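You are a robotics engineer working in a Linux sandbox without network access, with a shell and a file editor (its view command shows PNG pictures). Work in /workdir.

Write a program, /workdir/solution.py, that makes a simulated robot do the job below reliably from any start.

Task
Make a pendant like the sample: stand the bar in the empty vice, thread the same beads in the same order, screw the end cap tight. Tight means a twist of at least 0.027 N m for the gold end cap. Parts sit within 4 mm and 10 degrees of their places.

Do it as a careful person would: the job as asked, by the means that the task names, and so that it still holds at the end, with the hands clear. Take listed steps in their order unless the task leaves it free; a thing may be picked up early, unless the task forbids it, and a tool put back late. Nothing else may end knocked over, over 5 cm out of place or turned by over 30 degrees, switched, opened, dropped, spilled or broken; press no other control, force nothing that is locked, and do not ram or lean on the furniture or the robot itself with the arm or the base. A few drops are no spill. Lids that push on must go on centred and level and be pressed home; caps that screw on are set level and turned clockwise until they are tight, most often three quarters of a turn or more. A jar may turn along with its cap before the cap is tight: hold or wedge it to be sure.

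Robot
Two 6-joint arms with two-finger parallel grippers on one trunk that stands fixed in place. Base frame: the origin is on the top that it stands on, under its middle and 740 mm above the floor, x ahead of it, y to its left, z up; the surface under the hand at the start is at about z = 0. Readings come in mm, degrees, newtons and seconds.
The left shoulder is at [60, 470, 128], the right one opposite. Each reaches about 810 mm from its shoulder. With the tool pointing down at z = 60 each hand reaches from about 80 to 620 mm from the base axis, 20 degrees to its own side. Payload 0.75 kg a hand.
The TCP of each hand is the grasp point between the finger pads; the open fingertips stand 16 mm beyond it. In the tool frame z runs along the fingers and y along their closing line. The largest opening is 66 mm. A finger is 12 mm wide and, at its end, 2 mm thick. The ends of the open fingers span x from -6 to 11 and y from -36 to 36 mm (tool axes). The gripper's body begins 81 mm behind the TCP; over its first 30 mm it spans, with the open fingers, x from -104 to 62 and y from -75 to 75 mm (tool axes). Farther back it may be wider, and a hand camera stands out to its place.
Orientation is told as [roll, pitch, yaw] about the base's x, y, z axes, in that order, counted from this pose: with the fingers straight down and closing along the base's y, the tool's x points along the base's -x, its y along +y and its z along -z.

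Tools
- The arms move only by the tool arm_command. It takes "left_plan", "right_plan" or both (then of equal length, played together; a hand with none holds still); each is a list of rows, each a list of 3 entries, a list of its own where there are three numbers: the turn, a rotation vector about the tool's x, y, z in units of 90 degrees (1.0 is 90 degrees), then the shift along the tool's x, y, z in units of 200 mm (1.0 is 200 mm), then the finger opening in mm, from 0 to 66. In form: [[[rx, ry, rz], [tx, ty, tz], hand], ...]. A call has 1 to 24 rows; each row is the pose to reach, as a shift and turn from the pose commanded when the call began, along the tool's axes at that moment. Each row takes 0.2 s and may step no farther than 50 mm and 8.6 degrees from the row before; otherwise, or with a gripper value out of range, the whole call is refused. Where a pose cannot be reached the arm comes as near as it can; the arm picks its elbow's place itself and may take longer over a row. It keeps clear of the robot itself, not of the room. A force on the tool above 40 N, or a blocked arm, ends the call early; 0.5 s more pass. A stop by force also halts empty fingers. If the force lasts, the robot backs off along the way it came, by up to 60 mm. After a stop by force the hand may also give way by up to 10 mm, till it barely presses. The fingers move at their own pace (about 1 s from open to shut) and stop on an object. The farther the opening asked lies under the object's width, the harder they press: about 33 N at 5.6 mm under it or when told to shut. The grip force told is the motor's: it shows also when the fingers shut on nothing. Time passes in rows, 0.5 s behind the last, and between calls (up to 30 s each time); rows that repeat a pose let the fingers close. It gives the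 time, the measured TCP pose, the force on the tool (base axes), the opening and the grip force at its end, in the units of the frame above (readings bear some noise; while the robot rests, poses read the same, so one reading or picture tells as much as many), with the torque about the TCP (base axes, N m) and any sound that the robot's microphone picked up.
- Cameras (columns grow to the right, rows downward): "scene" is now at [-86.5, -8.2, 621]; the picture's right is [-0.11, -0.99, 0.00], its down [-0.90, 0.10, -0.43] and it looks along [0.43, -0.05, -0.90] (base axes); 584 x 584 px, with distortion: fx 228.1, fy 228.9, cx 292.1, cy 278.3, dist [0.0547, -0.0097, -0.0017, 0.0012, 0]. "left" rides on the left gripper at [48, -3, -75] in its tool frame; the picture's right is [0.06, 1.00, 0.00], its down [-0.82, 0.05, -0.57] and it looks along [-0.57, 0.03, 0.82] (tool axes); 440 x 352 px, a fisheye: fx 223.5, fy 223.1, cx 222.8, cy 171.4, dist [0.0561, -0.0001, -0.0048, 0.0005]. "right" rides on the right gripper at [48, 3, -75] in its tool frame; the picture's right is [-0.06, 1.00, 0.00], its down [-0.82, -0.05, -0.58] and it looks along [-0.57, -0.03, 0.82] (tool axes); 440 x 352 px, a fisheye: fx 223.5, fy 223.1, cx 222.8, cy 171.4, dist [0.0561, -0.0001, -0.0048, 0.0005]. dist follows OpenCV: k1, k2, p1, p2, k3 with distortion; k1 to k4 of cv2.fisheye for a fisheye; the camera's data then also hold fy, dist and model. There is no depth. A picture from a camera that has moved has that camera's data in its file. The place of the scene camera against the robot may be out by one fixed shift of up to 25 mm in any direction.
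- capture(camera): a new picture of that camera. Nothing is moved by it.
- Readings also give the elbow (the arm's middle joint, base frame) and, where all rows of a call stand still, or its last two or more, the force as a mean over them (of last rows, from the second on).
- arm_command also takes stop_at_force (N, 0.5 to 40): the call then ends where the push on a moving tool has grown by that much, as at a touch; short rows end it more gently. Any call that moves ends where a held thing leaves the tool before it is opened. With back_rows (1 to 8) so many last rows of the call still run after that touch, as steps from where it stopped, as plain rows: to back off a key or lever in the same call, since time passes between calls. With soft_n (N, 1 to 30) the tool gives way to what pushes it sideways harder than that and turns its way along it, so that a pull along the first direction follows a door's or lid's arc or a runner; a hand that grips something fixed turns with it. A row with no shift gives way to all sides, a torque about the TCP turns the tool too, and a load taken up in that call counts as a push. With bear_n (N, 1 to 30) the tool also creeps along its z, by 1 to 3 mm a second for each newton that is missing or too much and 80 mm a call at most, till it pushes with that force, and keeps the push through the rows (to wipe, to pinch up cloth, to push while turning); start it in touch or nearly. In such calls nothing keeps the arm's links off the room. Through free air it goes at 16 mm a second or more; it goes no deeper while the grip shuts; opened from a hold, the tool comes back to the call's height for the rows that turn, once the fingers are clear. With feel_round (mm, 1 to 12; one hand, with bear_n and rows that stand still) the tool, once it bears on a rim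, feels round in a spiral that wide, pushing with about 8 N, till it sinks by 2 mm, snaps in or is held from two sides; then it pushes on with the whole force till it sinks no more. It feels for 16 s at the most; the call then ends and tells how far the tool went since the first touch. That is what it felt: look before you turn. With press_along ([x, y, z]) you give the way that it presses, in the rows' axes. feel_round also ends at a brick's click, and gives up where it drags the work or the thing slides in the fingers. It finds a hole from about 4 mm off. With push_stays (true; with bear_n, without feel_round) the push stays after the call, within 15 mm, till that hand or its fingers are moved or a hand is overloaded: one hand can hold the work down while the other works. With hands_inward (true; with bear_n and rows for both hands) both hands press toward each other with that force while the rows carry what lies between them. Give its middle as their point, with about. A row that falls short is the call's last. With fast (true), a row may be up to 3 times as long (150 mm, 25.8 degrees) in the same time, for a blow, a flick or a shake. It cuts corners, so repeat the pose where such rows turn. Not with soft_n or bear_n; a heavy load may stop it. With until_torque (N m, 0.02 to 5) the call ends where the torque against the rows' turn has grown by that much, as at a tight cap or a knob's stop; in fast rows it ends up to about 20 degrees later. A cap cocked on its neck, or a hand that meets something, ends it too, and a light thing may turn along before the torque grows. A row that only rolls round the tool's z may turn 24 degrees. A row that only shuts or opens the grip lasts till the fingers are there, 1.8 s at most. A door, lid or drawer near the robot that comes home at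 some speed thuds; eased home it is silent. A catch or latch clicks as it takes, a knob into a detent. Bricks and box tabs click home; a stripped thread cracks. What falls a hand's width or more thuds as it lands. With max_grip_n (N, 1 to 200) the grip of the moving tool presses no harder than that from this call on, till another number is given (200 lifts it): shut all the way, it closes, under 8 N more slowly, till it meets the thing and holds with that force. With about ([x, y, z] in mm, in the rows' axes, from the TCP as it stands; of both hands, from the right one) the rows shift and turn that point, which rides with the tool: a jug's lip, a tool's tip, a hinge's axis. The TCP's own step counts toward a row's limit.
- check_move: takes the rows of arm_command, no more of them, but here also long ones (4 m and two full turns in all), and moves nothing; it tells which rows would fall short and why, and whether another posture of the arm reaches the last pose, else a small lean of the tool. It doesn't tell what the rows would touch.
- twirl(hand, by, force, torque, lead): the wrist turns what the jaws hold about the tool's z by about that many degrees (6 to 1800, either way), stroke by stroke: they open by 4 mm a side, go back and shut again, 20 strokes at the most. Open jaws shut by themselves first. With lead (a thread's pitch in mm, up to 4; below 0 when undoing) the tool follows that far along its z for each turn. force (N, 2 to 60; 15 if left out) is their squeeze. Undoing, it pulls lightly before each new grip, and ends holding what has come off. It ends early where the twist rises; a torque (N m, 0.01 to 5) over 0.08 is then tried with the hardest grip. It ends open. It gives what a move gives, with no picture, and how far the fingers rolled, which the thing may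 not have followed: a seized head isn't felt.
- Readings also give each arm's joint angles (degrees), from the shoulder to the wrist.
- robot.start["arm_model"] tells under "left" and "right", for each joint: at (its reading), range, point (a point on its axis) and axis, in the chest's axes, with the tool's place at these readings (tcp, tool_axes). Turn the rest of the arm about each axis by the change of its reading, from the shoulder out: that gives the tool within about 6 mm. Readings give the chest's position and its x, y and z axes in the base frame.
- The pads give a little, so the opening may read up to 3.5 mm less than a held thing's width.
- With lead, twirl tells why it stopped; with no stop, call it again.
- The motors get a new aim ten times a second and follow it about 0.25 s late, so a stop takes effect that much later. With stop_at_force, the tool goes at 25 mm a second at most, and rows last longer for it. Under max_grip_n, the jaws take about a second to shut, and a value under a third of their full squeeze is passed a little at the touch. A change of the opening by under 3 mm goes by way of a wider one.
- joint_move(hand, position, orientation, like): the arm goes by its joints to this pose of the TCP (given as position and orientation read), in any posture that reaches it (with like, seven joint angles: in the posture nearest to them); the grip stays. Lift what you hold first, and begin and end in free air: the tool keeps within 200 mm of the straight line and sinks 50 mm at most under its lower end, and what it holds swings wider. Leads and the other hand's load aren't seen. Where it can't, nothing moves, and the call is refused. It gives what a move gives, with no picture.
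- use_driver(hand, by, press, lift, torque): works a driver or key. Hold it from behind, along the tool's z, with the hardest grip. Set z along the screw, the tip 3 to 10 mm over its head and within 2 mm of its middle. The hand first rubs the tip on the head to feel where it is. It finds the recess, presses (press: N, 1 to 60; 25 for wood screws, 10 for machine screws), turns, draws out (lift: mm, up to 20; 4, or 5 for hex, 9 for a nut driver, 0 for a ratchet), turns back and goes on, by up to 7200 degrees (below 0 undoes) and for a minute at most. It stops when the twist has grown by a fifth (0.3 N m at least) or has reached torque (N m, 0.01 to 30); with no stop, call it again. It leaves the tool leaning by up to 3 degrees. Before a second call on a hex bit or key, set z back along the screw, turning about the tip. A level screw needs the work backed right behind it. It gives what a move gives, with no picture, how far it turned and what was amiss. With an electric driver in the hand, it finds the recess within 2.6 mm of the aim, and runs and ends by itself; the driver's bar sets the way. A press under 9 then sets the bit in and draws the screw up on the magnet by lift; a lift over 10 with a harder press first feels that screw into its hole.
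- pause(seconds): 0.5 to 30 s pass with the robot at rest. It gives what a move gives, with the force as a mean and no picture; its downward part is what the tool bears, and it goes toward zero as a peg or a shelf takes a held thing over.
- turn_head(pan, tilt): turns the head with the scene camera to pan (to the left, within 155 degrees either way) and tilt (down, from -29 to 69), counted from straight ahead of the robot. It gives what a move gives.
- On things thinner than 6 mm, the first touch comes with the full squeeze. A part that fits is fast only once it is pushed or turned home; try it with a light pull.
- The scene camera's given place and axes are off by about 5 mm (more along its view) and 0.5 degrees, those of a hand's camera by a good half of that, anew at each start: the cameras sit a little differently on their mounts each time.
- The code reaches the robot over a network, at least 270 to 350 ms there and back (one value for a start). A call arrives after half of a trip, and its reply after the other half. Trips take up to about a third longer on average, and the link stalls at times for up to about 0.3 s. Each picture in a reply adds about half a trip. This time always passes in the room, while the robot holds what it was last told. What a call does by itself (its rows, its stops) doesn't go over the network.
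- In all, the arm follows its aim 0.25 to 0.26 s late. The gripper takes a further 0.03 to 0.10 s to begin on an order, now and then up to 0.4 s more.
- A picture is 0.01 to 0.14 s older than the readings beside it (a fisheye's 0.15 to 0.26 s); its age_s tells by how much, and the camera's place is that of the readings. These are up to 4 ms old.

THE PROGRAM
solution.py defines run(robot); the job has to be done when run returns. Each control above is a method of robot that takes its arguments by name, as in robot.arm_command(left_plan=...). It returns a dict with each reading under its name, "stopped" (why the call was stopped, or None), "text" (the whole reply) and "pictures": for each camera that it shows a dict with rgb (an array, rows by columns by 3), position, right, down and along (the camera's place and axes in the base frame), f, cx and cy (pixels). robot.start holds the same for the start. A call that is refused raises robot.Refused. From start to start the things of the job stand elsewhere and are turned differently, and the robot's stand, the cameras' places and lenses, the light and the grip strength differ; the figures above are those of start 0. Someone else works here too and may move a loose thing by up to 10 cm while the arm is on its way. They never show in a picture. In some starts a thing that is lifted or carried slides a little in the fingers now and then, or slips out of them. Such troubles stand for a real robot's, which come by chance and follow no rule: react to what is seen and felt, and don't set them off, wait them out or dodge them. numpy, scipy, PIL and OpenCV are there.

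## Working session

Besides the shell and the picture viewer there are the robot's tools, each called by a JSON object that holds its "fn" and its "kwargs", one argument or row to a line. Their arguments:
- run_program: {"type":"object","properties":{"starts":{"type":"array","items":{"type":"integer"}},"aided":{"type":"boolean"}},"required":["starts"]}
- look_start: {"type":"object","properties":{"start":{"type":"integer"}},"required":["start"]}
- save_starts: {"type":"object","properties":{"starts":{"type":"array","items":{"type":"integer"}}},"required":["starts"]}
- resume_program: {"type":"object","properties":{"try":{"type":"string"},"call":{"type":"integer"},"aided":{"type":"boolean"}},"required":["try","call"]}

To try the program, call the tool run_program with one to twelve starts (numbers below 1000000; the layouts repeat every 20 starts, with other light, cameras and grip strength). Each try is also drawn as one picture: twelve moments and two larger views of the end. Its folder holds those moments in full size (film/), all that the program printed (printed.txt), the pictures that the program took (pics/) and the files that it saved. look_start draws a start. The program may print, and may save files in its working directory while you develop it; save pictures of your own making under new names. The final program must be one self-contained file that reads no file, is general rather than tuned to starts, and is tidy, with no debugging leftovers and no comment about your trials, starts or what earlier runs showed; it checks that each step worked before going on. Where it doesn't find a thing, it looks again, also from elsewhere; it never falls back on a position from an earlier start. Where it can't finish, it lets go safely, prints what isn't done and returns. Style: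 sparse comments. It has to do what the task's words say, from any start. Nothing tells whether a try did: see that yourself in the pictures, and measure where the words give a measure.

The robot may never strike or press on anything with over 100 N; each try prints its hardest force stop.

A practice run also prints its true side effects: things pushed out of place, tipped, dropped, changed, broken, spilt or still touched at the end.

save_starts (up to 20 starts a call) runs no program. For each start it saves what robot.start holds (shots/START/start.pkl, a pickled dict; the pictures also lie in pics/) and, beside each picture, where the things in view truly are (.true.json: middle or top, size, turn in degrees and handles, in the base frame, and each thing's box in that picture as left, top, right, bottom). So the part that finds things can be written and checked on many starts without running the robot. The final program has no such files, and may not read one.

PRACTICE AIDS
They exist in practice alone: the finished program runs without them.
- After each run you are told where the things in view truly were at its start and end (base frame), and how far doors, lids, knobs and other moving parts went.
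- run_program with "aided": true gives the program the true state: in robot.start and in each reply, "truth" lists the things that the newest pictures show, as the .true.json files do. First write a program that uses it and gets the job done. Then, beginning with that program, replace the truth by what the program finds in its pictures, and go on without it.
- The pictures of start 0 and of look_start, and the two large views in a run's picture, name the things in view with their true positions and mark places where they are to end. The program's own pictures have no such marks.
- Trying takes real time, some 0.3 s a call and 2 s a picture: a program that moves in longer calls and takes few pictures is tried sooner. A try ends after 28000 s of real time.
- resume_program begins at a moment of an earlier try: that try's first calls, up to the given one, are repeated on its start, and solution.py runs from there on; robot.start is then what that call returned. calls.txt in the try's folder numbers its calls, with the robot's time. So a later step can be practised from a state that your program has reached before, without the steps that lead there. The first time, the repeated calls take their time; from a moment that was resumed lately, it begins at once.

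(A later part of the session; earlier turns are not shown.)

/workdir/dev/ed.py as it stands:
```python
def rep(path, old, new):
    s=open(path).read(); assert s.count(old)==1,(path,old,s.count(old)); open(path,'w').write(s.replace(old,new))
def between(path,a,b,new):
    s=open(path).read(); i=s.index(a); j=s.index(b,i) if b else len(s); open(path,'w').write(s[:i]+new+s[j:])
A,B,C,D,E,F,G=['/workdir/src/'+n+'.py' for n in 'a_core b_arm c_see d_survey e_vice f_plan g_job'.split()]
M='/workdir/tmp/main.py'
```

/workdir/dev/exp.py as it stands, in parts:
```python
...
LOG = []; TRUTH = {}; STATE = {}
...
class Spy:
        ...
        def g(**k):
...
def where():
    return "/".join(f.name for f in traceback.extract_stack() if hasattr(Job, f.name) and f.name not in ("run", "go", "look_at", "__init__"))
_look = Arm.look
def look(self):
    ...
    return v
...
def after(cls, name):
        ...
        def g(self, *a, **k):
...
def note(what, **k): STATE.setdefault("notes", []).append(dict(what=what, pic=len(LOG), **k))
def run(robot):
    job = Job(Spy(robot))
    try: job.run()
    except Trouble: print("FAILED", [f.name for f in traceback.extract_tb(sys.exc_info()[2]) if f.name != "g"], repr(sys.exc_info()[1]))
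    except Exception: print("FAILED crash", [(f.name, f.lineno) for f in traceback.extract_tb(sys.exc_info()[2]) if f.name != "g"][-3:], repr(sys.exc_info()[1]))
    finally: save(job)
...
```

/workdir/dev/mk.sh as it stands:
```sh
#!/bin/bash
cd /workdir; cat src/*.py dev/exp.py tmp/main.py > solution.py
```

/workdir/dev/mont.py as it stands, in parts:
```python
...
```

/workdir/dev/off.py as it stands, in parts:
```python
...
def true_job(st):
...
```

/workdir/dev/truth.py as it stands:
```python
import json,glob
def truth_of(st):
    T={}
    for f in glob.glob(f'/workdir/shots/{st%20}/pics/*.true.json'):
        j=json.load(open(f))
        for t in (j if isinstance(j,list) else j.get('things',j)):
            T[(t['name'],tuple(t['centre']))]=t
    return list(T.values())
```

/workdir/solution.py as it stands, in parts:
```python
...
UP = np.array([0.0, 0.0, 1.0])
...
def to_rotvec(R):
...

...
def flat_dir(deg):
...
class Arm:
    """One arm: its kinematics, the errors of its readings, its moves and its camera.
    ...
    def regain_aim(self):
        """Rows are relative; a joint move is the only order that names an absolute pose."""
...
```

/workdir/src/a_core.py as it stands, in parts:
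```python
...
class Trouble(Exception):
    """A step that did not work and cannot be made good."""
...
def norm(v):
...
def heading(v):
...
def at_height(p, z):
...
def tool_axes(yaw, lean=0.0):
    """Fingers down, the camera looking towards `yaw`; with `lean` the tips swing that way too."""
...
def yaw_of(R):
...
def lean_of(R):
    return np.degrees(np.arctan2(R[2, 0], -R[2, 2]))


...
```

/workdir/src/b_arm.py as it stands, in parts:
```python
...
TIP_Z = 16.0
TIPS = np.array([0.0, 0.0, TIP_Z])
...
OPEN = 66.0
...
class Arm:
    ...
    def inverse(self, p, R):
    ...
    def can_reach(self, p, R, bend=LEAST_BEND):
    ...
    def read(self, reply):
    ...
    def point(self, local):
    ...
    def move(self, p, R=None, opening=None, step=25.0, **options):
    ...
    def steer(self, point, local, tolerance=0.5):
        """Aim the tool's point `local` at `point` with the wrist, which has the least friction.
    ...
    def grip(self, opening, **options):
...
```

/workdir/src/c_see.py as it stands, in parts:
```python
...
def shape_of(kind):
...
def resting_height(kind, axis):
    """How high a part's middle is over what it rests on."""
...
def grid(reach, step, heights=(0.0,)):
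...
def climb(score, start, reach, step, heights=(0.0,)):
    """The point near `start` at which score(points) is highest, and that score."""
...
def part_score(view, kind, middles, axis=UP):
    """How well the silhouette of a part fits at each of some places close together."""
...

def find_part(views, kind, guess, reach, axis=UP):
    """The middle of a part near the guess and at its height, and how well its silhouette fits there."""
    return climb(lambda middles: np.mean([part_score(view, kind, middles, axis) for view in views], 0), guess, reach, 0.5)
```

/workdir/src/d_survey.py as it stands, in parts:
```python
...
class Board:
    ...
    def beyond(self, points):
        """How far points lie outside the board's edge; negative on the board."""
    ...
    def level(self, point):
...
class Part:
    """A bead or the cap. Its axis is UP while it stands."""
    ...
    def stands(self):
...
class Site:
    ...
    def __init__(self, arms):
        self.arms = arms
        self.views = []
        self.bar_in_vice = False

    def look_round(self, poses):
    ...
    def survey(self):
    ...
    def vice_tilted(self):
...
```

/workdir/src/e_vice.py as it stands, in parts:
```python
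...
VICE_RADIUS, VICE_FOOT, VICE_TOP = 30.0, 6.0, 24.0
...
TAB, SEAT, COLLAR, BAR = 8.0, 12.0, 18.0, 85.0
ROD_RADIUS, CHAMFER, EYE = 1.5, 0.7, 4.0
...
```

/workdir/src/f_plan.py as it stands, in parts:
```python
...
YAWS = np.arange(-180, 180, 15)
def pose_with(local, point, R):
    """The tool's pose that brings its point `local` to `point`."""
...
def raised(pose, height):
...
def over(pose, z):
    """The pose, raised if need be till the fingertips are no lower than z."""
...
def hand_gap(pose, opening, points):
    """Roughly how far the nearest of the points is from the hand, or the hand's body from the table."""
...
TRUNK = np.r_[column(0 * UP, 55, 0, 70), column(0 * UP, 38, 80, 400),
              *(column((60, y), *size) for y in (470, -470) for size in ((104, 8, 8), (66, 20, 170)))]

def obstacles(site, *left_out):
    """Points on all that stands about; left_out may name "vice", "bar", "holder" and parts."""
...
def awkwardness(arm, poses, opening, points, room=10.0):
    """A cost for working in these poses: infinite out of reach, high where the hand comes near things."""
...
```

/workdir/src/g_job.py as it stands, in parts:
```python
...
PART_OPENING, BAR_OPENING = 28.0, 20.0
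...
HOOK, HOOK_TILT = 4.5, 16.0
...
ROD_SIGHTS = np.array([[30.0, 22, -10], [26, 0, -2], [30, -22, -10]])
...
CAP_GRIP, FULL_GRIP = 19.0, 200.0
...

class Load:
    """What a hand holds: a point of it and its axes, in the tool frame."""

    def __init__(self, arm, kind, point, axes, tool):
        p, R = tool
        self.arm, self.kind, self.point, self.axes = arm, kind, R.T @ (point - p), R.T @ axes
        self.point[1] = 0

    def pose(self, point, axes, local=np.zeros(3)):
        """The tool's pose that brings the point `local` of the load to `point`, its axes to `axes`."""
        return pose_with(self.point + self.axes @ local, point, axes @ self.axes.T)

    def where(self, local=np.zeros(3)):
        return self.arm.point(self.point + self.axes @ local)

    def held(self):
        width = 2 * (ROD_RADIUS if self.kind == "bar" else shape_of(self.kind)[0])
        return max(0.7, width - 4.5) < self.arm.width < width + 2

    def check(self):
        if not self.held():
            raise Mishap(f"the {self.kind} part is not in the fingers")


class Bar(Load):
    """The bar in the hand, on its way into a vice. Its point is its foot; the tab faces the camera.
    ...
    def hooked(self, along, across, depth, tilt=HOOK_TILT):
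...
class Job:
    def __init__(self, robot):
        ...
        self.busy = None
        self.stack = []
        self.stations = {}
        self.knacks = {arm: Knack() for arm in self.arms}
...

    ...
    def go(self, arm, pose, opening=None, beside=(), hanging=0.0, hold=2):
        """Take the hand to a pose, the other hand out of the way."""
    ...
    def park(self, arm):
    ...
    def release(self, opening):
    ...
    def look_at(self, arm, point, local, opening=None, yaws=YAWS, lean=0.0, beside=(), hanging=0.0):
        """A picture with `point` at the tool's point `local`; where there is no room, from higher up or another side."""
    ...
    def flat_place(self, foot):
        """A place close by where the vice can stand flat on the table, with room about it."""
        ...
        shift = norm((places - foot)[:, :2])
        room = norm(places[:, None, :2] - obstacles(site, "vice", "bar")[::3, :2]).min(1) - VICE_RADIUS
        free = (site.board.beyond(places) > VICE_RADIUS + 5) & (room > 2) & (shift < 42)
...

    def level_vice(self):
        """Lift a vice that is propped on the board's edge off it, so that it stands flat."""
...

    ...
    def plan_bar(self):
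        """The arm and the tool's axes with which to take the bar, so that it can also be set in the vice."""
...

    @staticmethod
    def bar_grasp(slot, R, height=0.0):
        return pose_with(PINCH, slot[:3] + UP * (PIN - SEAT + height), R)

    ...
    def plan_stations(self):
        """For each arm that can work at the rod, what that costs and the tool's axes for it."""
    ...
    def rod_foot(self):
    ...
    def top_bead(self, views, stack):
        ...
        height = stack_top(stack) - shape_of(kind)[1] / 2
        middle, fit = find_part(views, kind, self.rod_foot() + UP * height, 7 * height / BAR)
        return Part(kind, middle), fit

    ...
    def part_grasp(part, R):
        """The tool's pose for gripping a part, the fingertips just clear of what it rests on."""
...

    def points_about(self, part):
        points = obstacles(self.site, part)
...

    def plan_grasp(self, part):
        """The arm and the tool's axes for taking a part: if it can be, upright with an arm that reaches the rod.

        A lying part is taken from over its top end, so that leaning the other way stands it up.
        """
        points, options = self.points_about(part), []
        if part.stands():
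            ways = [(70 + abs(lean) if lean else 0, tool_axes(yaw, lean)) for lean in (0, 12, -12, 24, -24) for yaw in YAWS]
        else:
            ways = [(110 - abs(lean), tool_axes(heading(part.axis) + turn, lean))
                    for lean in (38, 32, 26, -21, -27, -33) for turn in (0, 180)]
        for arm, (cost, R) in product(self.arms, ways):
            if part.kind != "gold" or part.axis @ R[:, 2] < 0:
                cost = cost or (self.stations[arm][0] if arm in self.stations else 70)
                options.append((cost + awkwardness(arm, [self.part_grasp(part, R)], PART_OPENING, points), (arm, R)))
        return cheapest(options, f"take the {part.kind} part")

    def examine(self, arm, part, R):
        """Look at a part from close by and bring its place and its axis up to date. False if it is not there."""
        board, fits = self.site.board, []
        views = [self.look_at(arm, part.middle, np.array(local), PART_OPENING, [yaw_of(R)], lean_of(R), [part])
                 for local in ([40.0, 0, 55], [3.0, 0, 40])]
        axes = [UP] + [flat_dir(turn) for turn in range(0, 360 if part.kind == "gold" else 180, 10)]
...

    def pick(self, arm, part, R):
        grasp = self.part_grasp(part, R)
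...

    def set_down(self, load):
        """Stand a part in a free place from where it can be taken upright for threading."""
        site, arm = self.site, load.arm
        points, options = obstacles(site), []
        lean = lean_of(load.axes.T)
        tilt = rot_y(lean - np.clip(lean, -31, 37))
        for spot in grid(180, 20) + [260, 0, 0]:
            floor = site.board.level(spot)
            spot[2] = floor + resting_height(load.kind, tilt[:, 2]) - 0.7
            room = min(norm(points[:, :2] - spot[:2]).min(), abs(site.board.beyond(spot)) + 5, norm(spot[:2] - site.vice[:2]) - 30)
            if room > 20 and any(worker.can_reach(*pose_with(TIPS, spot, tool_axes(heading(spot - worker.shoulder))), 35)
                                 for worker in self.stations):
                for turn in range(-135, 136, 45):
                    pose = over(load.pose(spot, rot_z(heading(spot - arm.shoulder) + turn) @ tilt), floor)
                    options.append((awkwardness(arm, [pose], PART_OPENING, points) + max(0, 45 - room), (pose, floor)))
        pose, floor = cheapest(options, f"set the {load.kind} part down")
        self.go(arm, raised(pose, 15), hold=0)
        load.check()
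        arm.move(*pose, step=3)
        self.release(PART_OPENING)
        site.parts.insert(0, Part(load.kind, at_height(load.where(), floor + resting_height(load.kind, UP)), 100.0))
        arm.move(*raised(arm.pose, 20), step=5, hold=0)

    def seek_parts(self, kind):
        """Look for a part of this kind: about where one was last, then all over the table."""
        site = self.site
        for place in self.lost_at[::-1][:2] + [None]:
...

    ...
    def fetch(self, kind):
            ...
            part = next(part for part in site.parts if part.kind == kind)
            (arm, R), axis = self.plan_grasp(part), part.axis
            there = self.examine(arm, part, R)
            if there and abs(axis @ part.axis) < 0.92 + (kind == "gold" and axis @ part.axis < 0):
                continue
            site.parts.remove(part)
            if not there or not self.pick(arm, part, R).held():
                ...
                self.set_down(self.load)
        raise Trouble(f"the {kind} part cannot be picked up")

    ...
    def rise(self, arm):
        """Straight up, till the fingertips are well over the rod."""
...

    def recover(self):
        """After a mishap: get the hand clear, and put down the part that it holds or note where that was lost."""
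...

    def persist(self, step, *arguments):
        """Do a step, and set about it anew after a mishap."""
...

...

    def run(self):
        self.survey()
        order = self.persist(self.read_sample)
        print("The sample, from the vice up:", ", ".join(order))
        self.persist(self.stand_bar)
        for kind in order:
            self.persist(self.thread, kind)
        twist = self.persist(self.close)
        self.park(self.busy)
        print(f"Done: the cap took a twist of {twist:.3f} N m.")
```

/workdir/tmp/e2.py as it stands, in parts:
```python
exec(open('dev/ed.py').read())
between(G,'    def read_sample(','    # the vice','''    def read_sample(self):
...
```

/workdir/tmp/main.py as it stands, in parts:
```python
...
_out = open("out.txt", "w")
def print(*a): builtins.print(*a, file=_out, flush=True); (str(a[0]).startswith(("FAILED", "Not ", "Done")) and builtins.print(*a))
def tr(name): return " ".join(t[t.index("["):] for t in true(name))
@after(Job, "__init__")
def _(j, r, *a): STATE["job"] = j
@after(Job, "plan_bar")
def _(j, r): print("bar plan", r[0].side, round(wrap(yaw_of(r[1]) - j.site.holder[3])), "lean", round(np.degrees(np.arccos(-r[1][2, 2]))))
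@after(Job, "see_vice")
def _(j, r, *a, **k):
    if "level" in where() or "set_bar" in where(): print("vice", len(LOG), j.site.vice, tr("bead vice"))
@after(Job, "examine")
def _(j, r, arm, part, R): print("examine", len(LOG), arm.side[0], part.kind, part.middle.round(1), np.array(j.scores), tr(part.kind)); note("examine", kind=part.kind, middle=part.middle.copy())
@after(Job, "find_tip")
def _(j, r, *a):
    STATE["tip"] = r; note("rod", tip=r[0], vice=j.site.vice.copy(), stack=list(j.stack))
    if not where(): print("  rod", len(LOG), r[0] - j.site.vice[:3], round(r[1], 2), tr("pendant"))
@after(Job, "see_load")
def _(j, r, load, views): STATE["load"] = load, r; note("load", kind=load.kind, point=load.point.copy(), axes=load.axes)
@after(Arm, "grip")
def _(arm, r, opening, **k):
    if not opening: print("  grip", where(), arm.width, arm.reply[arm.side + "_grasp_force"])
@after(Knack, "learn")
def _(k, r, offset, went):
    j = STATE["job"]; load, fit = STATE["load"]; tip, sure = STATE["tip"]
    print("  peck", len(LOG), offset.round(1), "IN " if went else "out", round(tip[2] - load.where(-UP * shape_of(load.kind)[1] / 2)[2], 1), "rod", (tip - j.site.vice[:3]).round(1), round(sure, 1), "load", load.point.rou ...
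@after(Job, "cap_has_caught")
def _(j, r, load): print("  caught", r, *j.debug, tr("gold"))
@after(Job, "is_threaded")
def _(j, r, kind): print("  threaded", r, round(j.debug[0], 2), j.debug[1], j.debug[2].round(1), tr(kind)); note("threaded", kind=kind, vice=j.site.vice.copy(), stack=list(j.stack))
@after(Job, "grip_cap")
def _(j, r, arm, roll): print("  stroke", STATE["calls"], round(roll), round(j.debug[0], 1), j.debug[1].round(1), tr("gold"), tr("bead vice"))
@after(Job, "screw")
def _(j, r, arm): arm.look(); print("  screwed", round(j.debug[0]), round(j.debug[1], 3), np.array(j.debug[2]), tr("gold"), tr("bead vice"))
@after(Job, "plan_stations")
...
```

```bash
cd /workdir; cat > tmp/e3.py <<'EOF'
exec(open('dev/ed.py').read())
rep(A,'np.arctan2(R[2, 0], -R[2, 2])','np.arctan2(-R[2, 0], -R[2, 2])')
between(G,'    def set_down(','    def seek_parts','''    def set_down(self, load):
        """Put a load down in a free place: a part standing, where it can be taken upright for threading."""
        site, arm = self.site, load.arm
        points, options = obstacles(site), []
        lean = np.clip(lean_of(load.axes.T), -31, 37)
        height = resting_height(load.kind, tool_axes(0, lean) @ load.axes[:, 2])
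        if load.kind == "bar":
            lean, height = 45, ROD_RADIUS
        for spot in grid(180, 20) + [260, 0, 0]:
            floor = site.board.level(spot)
            spot[2] = floor + height - 0.7
            room = min(norm(points[:, :2] - spot[:2]).min(), abs(site.board.beyond(spot)) + 5, norm(spot[:2] - site.vice[:2]) - 30)
            if room > 20 and any(worker.can_reach(*pose_with(TIPS, spot, tool_axes(heading(spot - worker.shoulder))), 35)
                                 for worker in self.stations or self.arms):
                for turn in range(-135, 136, 45):
                    pose = over(pose_with(load.point, spot, tool_axes(heading(spot - arm.shoulder) + turn, lean)), floor)
                    options.append((awkwardness(arm, [pose], PART_OPENING, points) + max(0, 45 - room), (pose, floor)))
        pose, floor = cheapest(options, f"set the {load.kind} part down")
        self.go(arm, raised(pose, 15), hold=0)
        load.check()
        arm.move(*pose, step=3)
        self.release(PART_OPENING)
        site.parts.insert(0, Part(load.kind, at_height(load.where(), floor + resting_height(load.kind, UP)), 100.0))
        arm.move(*raised(arm.pose, 20), step=5, hold=0)

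''')
rep(G,'''            if there and abs(axis @ part.axis) < 0.92 + (kind == "gold" and axis @ part.axis < 0):
                continue
''','''            as_planned = (axis @ part.axis if kind == "gold" else abs(axis @ part.axis)) > 0.92
            if there and not as_planned:
                continue
''')
rep(C,'''def find_part(views, kind, guess, reach, axis=UP):
    """The middle of a part near the guess and at its height, and how well its silhouette fits there."""
    return climb(lambda middles: np.mean([part_score(view, kind, middles, axis) for view in views], 0), guess, reach, 0.5)
''','''def find_part(views, kind, guess, reach, axis=UP, heights=(0.0,)):
    """The middle of a part near the guess, and how well its silhouette fits there."""
    return climb(lambda middles: np.mean([part_score(view, kind, middles, axis) for view in views], 0),
                 guess, reach, 0.5, heights)
''')
rep(G,'''        middle, fit = find_part(views, kind, self.rod_foot() + UP * height, 7 * height / BAR)
''','''        gaps = np.arange(-1, 6.0) if kind == "gold" else (0.0,)
        middle, fit = find_part(views, kind, self.rod_foot() + UP * height, 7 * height / BAR, heights=gaps)
''')
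between(G,'    def run(self):',None,'''    def run(self):
        self.survey()
        self.order = self.persist(self.read_sample)
        print("The sample, from the vice up:", ", ".join(self.order))
        self.persist(self.stand_bar)
        for kind in self.order:
            self.persist(self.thread, kind)
        twist = self.persist(self.close)
        print(f"Done: the cap took a twist of {twist:.3f} N m.")
        self.done = True
        self.park(self.busy)

    def give_up(self, reason):
        """Say what is left to do, put down what is held and take the hand away."""
        beads = " ".join(self.order[len(self.stack):]) if self.order else "all"
        left = ["stand the bar in the vice"] * (not self.site.bar_in_vice)
        left += [f"thread the beads ({beads})"] * bool(beads) + ["screw the cap tight"] * (not self.done)
        print(f"Stopped: {reason}. Not done: {'; '.join(left) or 'park the hand'}.")
        try:
            if self.busy:
                self.get_clear()
                if self.load:
                    self.set_down(self.load)
                self.park(self.busy)
        except (Trouble, self.robot.Refused) as trouble:
            print(f"The hand is not parked: {trouble}.")


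def run(robot):
    job = Job(robot)
    try:
        job.run()
    except (Trouble, robot.Refused) as trouble:
        job.give_up(trouble)
''')
between(G,'    def recover(','    def persist','''    def get_clear(self):
        """Raise the hand; it is opened first unless it still has its load."""
        arm = self.busy
        if not (self.load and self.load.held()):
            self.lost_at.append(arm.point(TIPS))
            self.release(np.clip(arm.width + 14, PART_OPENING, OPEN))
        self.rise(arm)

    def recover(self):
        self.get_clear()
        if self.load and self.load.kind != "bar":
            self.set_down(self.load)
        if self.site.bar_in_vice and self.site.vice_tilted():
            self.level_vice()
            self.plan_stations()

''')
rep(G,'''        self.stack = []
''','''        self.order, self.stack, self.done = [], [], False
''')
rep(D,'''        self.bar_in_vice = False
''','''        self.bar_in_vice = False
''')
s=open('dev/exp.py').read()
s=s.replace('''    except Trouble: print("FAILED", [f.name for f in traceback.extract_tb(sys.exc_info()[2]) if f.name != "g"], repr(sys.exc_info()[1]))
''','''    except (Trouble, robot.Refused) as e: print("FAILED", [f.name for f in traceback.extract_tb(sys.exc_info()[2]) if f.name != "g"], repr(e)); job.give_up(e)
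''').replace('''f.name not in ("run", "go", "look_at", "__init__")''','''f.name not in ("run", "go", "look_at", "__init__", "persist")''')
open('dev/exp.py','w').write(s)
s=open('tmp/main_hooks.py').read()
s=s.replace('("FAILED", "Not ", "Done")','("FAILED", "Trying", "Done")')
a=s.index('@after(Job, "examine")'); b=s.index('@after(Job, "find_tip")')
s=s[:a]+'''@after(Job, "examine")
def _(j, r, arm, part, R):
    print("examine", len(LOG), arm.side[0], round(lean_of(R)), part.kind, r, part.middle.round(1), "up" if part.stands() else round(heading(part.axis)), round(max(STATE["fp"]), 2), tr(part.kind)); note("examine", kind=part.kind, middle=part.middle.copy(), axis=part.axis); STATE["fp"] = []
_fp = find_part
def find_part(*a, **k):
    r = _fp(*a, **k); STATE["fp"] = STATE.get("fp", []) + [r[1]] if "examine" in where() else []; STATE["lastfp"] = r[1], r[0] - a[2]
    if "read_sample" in where(): print("sample", round(r[1], 2), r[0] - a[2])
    return r
_sf = share_followed
def share_followed(views, patch, shift):
    r = _sf(views, patch, shift); print("  followed", r, shift); return r
@after(Arm, "roll")
def _(arm, r, by): STATE.setdefault("tw", []).append((by, arm.q[5], r)); note("roll", by=by, q=arm.q[5], t=r, w=arm.width)
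@after(Job, "idle_twist")
def _(j, r, arm, roll): print("  idle", round(roll), round(r, 3), tr("bead vice"))
@after(Job, "set_down")
def _(j, r, load): print("  down", load.kind, j.site.parts[0].middle.round(), round(lean_of(load.arm.pose[1])))
'''+s[b:]
s=s.replace('print("  caught", r, *j.debug, tr("gold"))','print("  caught", r, tr("gold"))')
s=s.replace('round(j.debug[0], 2), j.debug[1], j.debug[2].round(1), tr(kind)','round(STATE["lastfp"][0], 2), STATE["lastfp"][1].round(1), tr(kind)')
s=s.replace('round(j.debug[0], 1), j.debug[1].round(1), tr("gold")','round(STATE["lastfp"][0], 1), STATE["lastfp"][1].round(1), tr("gold")')
s=s.replace('''arm.look(); print("  screwed", round(j.debug[0]), round(j.debug[1], 3), np.array(j.debug[2]), tr("gold"), tr("bead vice"))''','''arm.look(); print("  screwed", STATE["calls"], np.array([t for _, _, t in STATE["tw"][-52:-32]]), tr("gold"), tr("bead vice"))''')
s=s.replace('''    if not where(): print("  rod"''','''    if where() == "stand_bar": print("  rod"''')
s=s.replace('''if "level" in where() or "set_bar" in where()''','''if "level" in where() or "set_bar" in where()''')
open('tmp/main_hooks.py','w').write(s)
EOF
python3 tmp/e3.py; cp tmp/main_hooks.py tmp/main.py; sh dev/mk.sh; cat > tmp/t7.py <<'EOF'
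exec(open('dev/off.py').read())
import time
oc=cheapest
def cheapest(options,what):
    global last; options=list(options); last=min([o[0] for o in options],default=np.inf); return oc(options,what)
T=pickle.load(open('/workdir/tmp/truths.pkl','rb'))
for st in range(20):
    j=true_job(st); s=j.site; out=[st]
    try:
        v=[t for t in T[st] if t['name']=='bead vice'][0]
        if v['tilt']>3:
            c=np.array(v['centre'],float); p=j.flat_place(c); s.vice[:2]=p[:2]; out.append(('flat',(p-c)[:2].round().tolist(),round(last)))
        arm,R=j.plan_bar(); out+=[arm.side[0],round(lean_of(R)),round(last)]
        s.bar_in_vice=True; j.plan_stations(); out+=[''.join(a.side[0] for a in j.stations),round(last)]
        for p in s.parts:
            if p.kind in('green','pink'): continue
            arm,R=j.plan_grasp(p)
            if last>75: out.append((p.kind,arm.side[0],round(yaw_of(R)),round(lean_of(R)),round(last)))
    except Trouble as e: out.append(e)
    print(*out)
EOF
python3 tmp/t7.py
```

```text
0 r 10 1 r 0
1 r 20 19 r 0
2 l 10 2 lr 0 ('blue', 'r', -180, 24, 310)
3 l 10 2 l 0
4 ('flat', [15.0, 0.0], 15) l 10 4 l 0 ('silver', 'r', 90, 0, 81) ('gold', 'l', -90, 24, 96)
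5 r 10 0 lr 0
6 r 10 1 r 0
7 ('flat', [0.0, 12.0], 12) l 10 1 l 0 ('blue', 'l', -45, -12, 86)
8 r 10 1 lr 0
9 r 28 26 r 0 ('orange', 'l', 0, -12, 106)
10 l 10 1 l 0 ('orange', 'r', 15, -24, 96) ('blue', 'r', 0, 0, 82)
11 ('flat', [6.0, -6.0], 8) r 10 2 lr 0
12 r 10 1 lr 0
13 ('flat', [-12.0, 0.0], 12) r 10 3 lr 0 ('silver', 'r', 90, 0, 78)
14 r 10 1 r 0 ('gold', 'r', -225, 24, 151)
15 r 10 3 l 0 ('orange', 'l', -30, 12, 95)
16 ('flat', [9.0, -6.0], 38) r 35 1062 r 186
17 l 10 1 l 0 ('silver', 'l', 0, -24, 109)
18 l 10 4 l 1 ('silver', 'l', -180, 24, 109)
19 l 10 1 l 0
```

```bash
cd /workdir; python3 - <<'EOF'
exec(open('dev/off.py').read())
T=pickle.load(open('/workdir/tmp/truths.pkl','rb'))
j=true_job(16); s=j.site; arm=j.arms[1]
for pl in ((106,-342),(115,-342),(124,-342),(133,-342)):
    s.vice[:2]=pl; s.bar_in_vice=True
    points=obstacles(s,"bar","vice"); tip=j.rod_foot()+UP*BAR
    places=list(ROD_SIGHTS)+[TIPS+14*UP,TIPS-62*UP]
    c,yaw=min((awkwardness(arm,[pose_with(l,tip,tool_axes(yaw)) for l in places],PART_OPENING,points,20.0),yaw) for yaw in YAWS)
    print(pl,round(c),yaw,[round(hand_gap(pose_with(l,tip,tool_axes(yaw)),28,points)) for l in places], arm.inverse(*pose_with(places[-1],tip,tool_axes(yaw))))
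    s.bar_in_vice=False; points=obstacles(s,"bar","holder","vice")
    for lean in (0,10,20):
      for turn in (90,270):
        R=tool_axes(s.holder[3]+turn,lean); p=j.bar_grasp(s.holder,R); b=Bar(arm,s,p)
        o=[]
        for b.turn in (0,180):
            for b.lead in (1,-1):
                poses=b.hooked(HOOK,-8,-14),b.hooked(TAB,0,SEAT,-3)
                o.append((round(min(hand_gap(q,20,points) for q in poses)),all(arm.can_reach(*q) for q in poses)))
        if turn==90: print('   ',lean,turn,o)
EOF
```

```text
(106, -342) 186 30 [11, 18, 32, 19, 6] [ 70.26 -22.74 144.84   0.    57.9   40.26]
    0 90 [(-25, True), (-15, True), (-15, True), (-26, True)]
    10 90 [(-27, True), (-15, True), (-15, True), (-27, True)]
    20 90 [(-31, True), (-12, True), (-12, True), (-31, True)]
(115, -342) 144 105 [33, 21, 14, 19, 8] [ 66.77 -21.84 144.35   0.    57.49 -38.23]
    0 90 [(-26, True), (-12, True), (-12, True), (-27, True)]
    10 90 [(-29, True), (-11, True), (-12, True), (-27, True)]
    20 90 [(-27, True), (-8, True), (-11, True), (-32, True)]
(124, -342) 108 105 [39, 23, 15, 19, 10] [ 63.45 -20.82 143.78   0.    57.04 -41.55]
    0 90 [(-27, True), (-10, True), (-9, True), (-29, True)]
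    10 90 [(-29, True), (-8, True), (-10, True), (-28, True)]
    20 90 [(-22, True), (-4, True), (-9, True), (-31, True)]
(133, -342) 44 60 [43, 39, 43, 19, 13] [ 60.32 -19.7  143.14   0.    56.57   0.32]
    0 90 [(-28, True), (-6, True), (-6, True), (-25, True)]
    10 90 [(-26, True), (-4, True), (-7, True), (-29, True)]
    20 90 [(-17, True), (1, True), (-7, True), (-30, True)]
```

```bash
cd /workdir; cat > tmp/main_chk.py <<'EOF'
def run(robot):
    arm = Arm(robot, "right")
    arm.regain_aim()
    arm.move(np.array([200., -300, 160]), tool_axes(-25), opening=3, step=40)
    p0, R0 = arm.aim
    for yaw in (-25, 65, -115):
        for z in (50, 120):
            out = []
            for d in range(190, 90, -10):
                p = at_height(arm.shoulder + d * flat_dir(65), z); R = tool_axes(yaw)
                mid = at_height(arm.shoulder + 230 * flat_dir(65), z)
                rows = [[(to_rotvec(R0.T @ R) / 90).tolist(), (R0.T @ (x - p0) / 200).tolist(), 3.0] for x in (mid, p)]
                t = robot.check_move(right_plan=rows)["text"]
                if "short" in t and "No row" not in t and "none" not in t.lower()[:40]:
                    print(yaw, z, d, t[:330]); break
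            else: print(yaw, z, "all fine", t[:200])
EOF
cat src/*.py tmp/main_chk.py > solution.py
```

```text
(no output)
```

{"fn": "run_program", "kwargs": {
  "starts": [36]
}}

```text
start 36: the program ran to its end; ended at 15 s after 39 calls; force stops 0; side effects: none; picture: runs/031_start36/film.png
truly, at the start (base frame, mm): bead vice middle [97.0, -336.0, 18.0], turned -109.0 degrees; pendant bar middle [198.0, -43.0, 57.0], turned -180.0 degrees; teal drum bead middle [324.0, -209.0, 6.0], turned -154.0 degrees; purple drum bead middle [381.0, -244.0, 6.0], turned 133.0 degrees; orange drum bead middle [303.0, -142.0, 6.0], turned 144.0 degrees; blue drum bead middle [13.0, -150.0, 6.0], turned -106.0 degrees; silver spacer bead middle [286.0, 117.0, 4.0], turned -63.0 degrees; gold end cap middle [223.0, 158.0, 6.0], turned -9.0 degrees; pink drum bead middle [159.0, -276.0, 18.0], turned 90.0 degrees; green drum bead middle [111.0, -232.0, 18.0], turned 90.0 degrees; beading board middle [158.0, -116.0, 13.0], turned 90.0 degrees
truly, at the end (base frame, mm): bead vice middle [97.0, -336.0, 18.0], turned -109.0 degrees; pendant bar middle [198.0, -43.0, 57.0], turned -180.0 degrees; silver spacer bead middle [361.0, -97.0, 4.0], turned -64.0 degrees; teal drum bead middle [324.0, -209.0, 6.0], turned -154.0 degrees; purple drum bead middle [381.0, -244.0, 6.0], turned 133.0 degrees; orange drum bead middle [303.0, -142.0, 6.0], turned 144.0 degrees; blue drum bead middle [13.0, -150.0, 6.0], turned -106.0 degrees; silver spacer bead middle [286.0, 117.0, 4.0], turned -63.0 degrees; gold end cap middle [223.0, 158.0, 6.0], turned -9.0 degrees; pink drum bead middle [159.0, -276.0, 18.0], turned 90.0 degrees; green drum bead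 middle [111.0, -232.0, 18.0], turned 90.0 degrees; beading board middle [158.0, -116.0, 13.0], turned 90.0 degrees; sample pendant middle [118.0, 19.0, 64.0], turned 90.0 degrees
-25 50 130 right hand would fall short: row 2 (row 2: the arm would meet the robot's body; short by 4.0 mm and 0.0 degrees; no clear posture reaches the last pose from here; it does with the tool turned by [-14.0, 6.0, 0.0] degrees about the base axes)
-25 120 all fine every row is in reach
65 50 120 right hand would fall short: row 2 (row 2: the arm would meet the robot's body; short by 11.0 mm and 0.0 degrees; no clear posture reaches the last pose from here)
65 120 all fine every row is in reach
-115 50 190 right hand would fall short: row 1, 2 (row 1: joint 6 at its end (1 is at the shoulder); short by 5.0 mm and 3.0 degrees; no clear posture reaches the last pose from here; it does with the tool turned by [6.0, 14.0, 0.0] degrees about the base axes)
-115 120 190 right hand would fall short: row 1, 2 (row 1: joint 6 at its end (1 is at the shoulder); short by 4.0 mm and 4.0 degrees; no clear posture reaches the last pose from here; it does with the tool turned by [6.0, 14.0, 0.0] degrees about the base axes)
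```

```bash
cd /workdir; cat > tmp/e4.py <<'EOF'
exec(open('dev/ed.py').read())
rep(F,'(66, 20, 170)','(57, 20, 170)')
between(G,'        room = norm(places[:, None','    def level_vice','''        points = obstacles(site, "vice", "bar")[::3]
        room, headroom = (norm(places[:, None, :2] - p[:, :2]).min(1) for p in (points, points[points[:, 2] > 130]))
        free = (site.board.beyond(places) > VICE_RADIUS + 5) & (room > VICE_RADIUS + 2) & (shift < 40)
        cost = shift + 1.5 * np.maximum(VICE_RADIUS + 20 - room, 0) + 4 * np.maximum(110 - headroom, 0)
        return cheapest(zip(cost[free], places[free]), "stand the vice flat")

''')
between(G,'    @staticmethod\n    def part_grasp(','    def points_about','')
rep(G,'''class Load:''','''class Grasp:
    """A way to take a part: the tool's yaw and lean, and how far the pads are set forward of its middle."""

    def __init__(self, arm, part, yaw, lean, shift=0.0):
        self.arm, self.part, self.yaw, self.lean, self.shift = arm, part, yaw, lean, shift

    def pose(self):
        """The tool's pose, the fingertips just clear of what the part rests on."""
        part = self.part
        local = np.array([0.5 if part.kind == "gold" else 2.5, 0, TIP_Z - shape_of(part.kind)[1] / 2 + 2])
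        pose = pose_with(local, part.middle + self.shift * flat_dir(self.yaw), tool_axes(self.yaw, self.lean))
        return over(pose, part.middle[2] - resting_height(part.kind, part.axis) + 2)

    def axes(self):
        """The part's axes, z being what is to point up when it is set down."""
        ahead = flat_dir(self.yaw)
        top = -np.sign(self.lean) * ahead if abs(self.part.axis @ ahead) > 0.5 else UP
        return np.c_[np.cross(np.cross(UP, ahead), top), np.cross(UP, ahead), top]

    def fit_to_thread(self):
        return self.part.stands() and not self.lean and not self.shift


class Load:''')
between(G,'    def plan_grasp(','    def examine','''    def plan_grasp(self, part):
        """How to take a part: if it can be, upright with an arm that reaches the rod.

        A lying part is taken from over its top end, so that leaning the other way stands it up;
        where there is no room for that, it is taken by its ends and laid down elsewhere first.
        """
        points, options = self.points_about(part), []
        if part.stands():
            ways = [(abs(lean), yaw, lean) for lean in (0, 12, -12, 24, -24) for yaw in YAWS]
        else:
            ends = heading(part.axis) + np.array([0, 180])
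            ways = [(3 * (33 - abs(lean)), yaw, lean) for lean in (37, 31, 25, -21, -27, -33) for yaw in ends
                    if part.kind != "gold" or part.axis @ flat_dir(yaw) * lean < 0]
            ways += [(70 + abs(lean), yaw + 90, lean) for lean in (0, 20, -15) for yaw in ends]
        for arm, (cost, yaw, lean), shift in product(self.arms, ways, (0, 2.5, -2.5)):
            grasp = Grasp(arm, part, yaw, lean, shift)
            cost += self.stations[arm][0] if arm in self.stations and grasp.fit_to_thread() else 70 + 8 * abs(shift)
            options.append((cost + awkwardness(arm, [grasp.pose()], PART_OPENING, points), grasp))
        return cheapest(options, f"take the {part.kind} part")

''')
rep(G,'''    def examine(self, arm, part, R):
        """Look at a part from close by and bring its place and its axis up to date. False if it is not there."""
        board, fits = self.site.board, []
        views = [self.look_at(arm, part.middle, np.array(local), PART_OPENING, [yaw_of(R)], lean_of(R), [part])
''','''    def examine(self, grasp):
        """Look at a part from close by and bring its place and its axis up to date. False if it is not there."""
        board, part, fits = self.site.board, grasp.part, []
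        views = [self.look_at(grasp.arm, part.middle, np.array(local), PART_OPENING, [grasp.yaw], grasp.lean, [part])
''')
between(G,'    def pick(','    def set_down','''    def pick(self, grasp):
        arm, part, pose = grasp.arm, grasp.part, grasp.pose()
        self.go(arm, raised(pose, 16), PART_OPENING, beside=[part], hold=0)
        arm.move(*pose, step=4)
        arm.steer(at_height(pose[0] + pose[1] @ TIPS, arm.point(TIPS)[2]), TIPS, 0.9)
        arm.grip(0, max_grip_n=FULL_GRIP)
        self.load = Load(arm, part.kind, part.middle, grasp.axes(), arm.pose)
        arm.move(*raised(arm.pose, 20), step=5)
        return self.load.held()

''')
between(G,'            (arm, R), axis = self.plan_grasp(part)','        raise Trouble(f"the {kind} part cannot be picked','''            grasp, axis = self.plan_grasp(part), part.axis
            there = self.examine(grasp)
            as_planned = (axis @ part.axis if kind == "gold" else abs(axis @ part.axis)) > 0.92
            if there and not as_planned:
                continue
            site.parts.remove(part)
            if not (there and self.pick(grasp)):
                self.release(PART_OPENING)
                self.lost_at.append(part.middle)
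            elif grasp.arm in self.stations and grasp.fit_to_thread():
                return self.load
            else:
                self.set_down(self.load)
''')
rep(G,'''        width = 2 * (ROD_RADIUS if self.kind == "bar" else shape_of(self.kind)[0])
        return max(0.7, width - 4.5) < self.arm.width < width + 2
''','''        return (0.7 < self.arm.width < 5) if self.kind == "bar" else (5 < self.arm.width < 2 * shape_of(self.kind)[0] + 2)
''')
s=open('tmp/main_hooks.py').read()
s=s.replace('''def _(j, r, arm, part, R):
    print("examine", len(LOG), arm.side[0], round(lean_of(R)), part.kind''','''def _(j, r, g):
    part = g.part; print("examine", len(LOG), g.arm.side[0], (round(g.yaw), g.lean, g.shift), part.kind''')
open('tmp/main_hooks.py','w').write(s)
s=open('tmp/t7.py').read()
s=s.replace("arm,R=j.plan_grasp(p)","g=j.plan_grasp(p)").replace("(p.kind,arm.side[0],round(yaw_of(R)),round(lean_of(R)),round(last))","(p.kind,g.arm.side[0],round(g.yaw),g.lean,g.shift,round(last))")
s=s.replace("            if p.kind in('green'","            if (st,p.kind) in ((2,'blue'),(14,'gold')): p.axis=flat_dir(0 if st==2 else 80)\n            if p.kind in('green'").replace("range(20)","(2,4,7,10,11,13,14,16,17,18)")
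open('tmp/t7.py','w').write(s)
EOF
python3 tmp/e4.py; cp tmp/main_hooks.py tmp/main.py; sh dev/mk.sh; time python3 tmp/t7.py
```

```text
2 l 10 2 lr 0 ('blue', 'r', 180, 37, -2.5, 130)
4 ('flat', [15.0, 0.0], 15) l 10 4 l 0 ('silver', 'r', 90, 0, 0, 81) ('gold', 'l', -90, 24, 0, 96)
7 ('flat', [0.0, 12.0], 12) l 10 1 l 0 ('blue', 'l', -45, -12, 0, 86)
10 l 10 1 l 0 ('orange', 'r', 15, -24, 0, 96) ('blue', 'r', 0, 0, 0, 82)
11 ('flat', [6.0, -6.0], 8) r 10 2 lr 0
13 ('flat', [-12.0, 0.0], 12) r 10 3 lr 0 ('silver', 'r', 90, 0, 0, 78)
14 r 10 1 r 0 ('gold', 'r', 170, -15, -2.5, 246)
16 ('flat', [39.0, -6.0], 120) r 20 22 r 0
17 l 10 1 l 0 ('silver', 'l', 0, -24, 0, 109)
18 l 10 4 l 1 ('silver', 'l', -180, 24, 0, 109)
real	1m7.780s
user	1m7.133s
sys	0m0.536s
```

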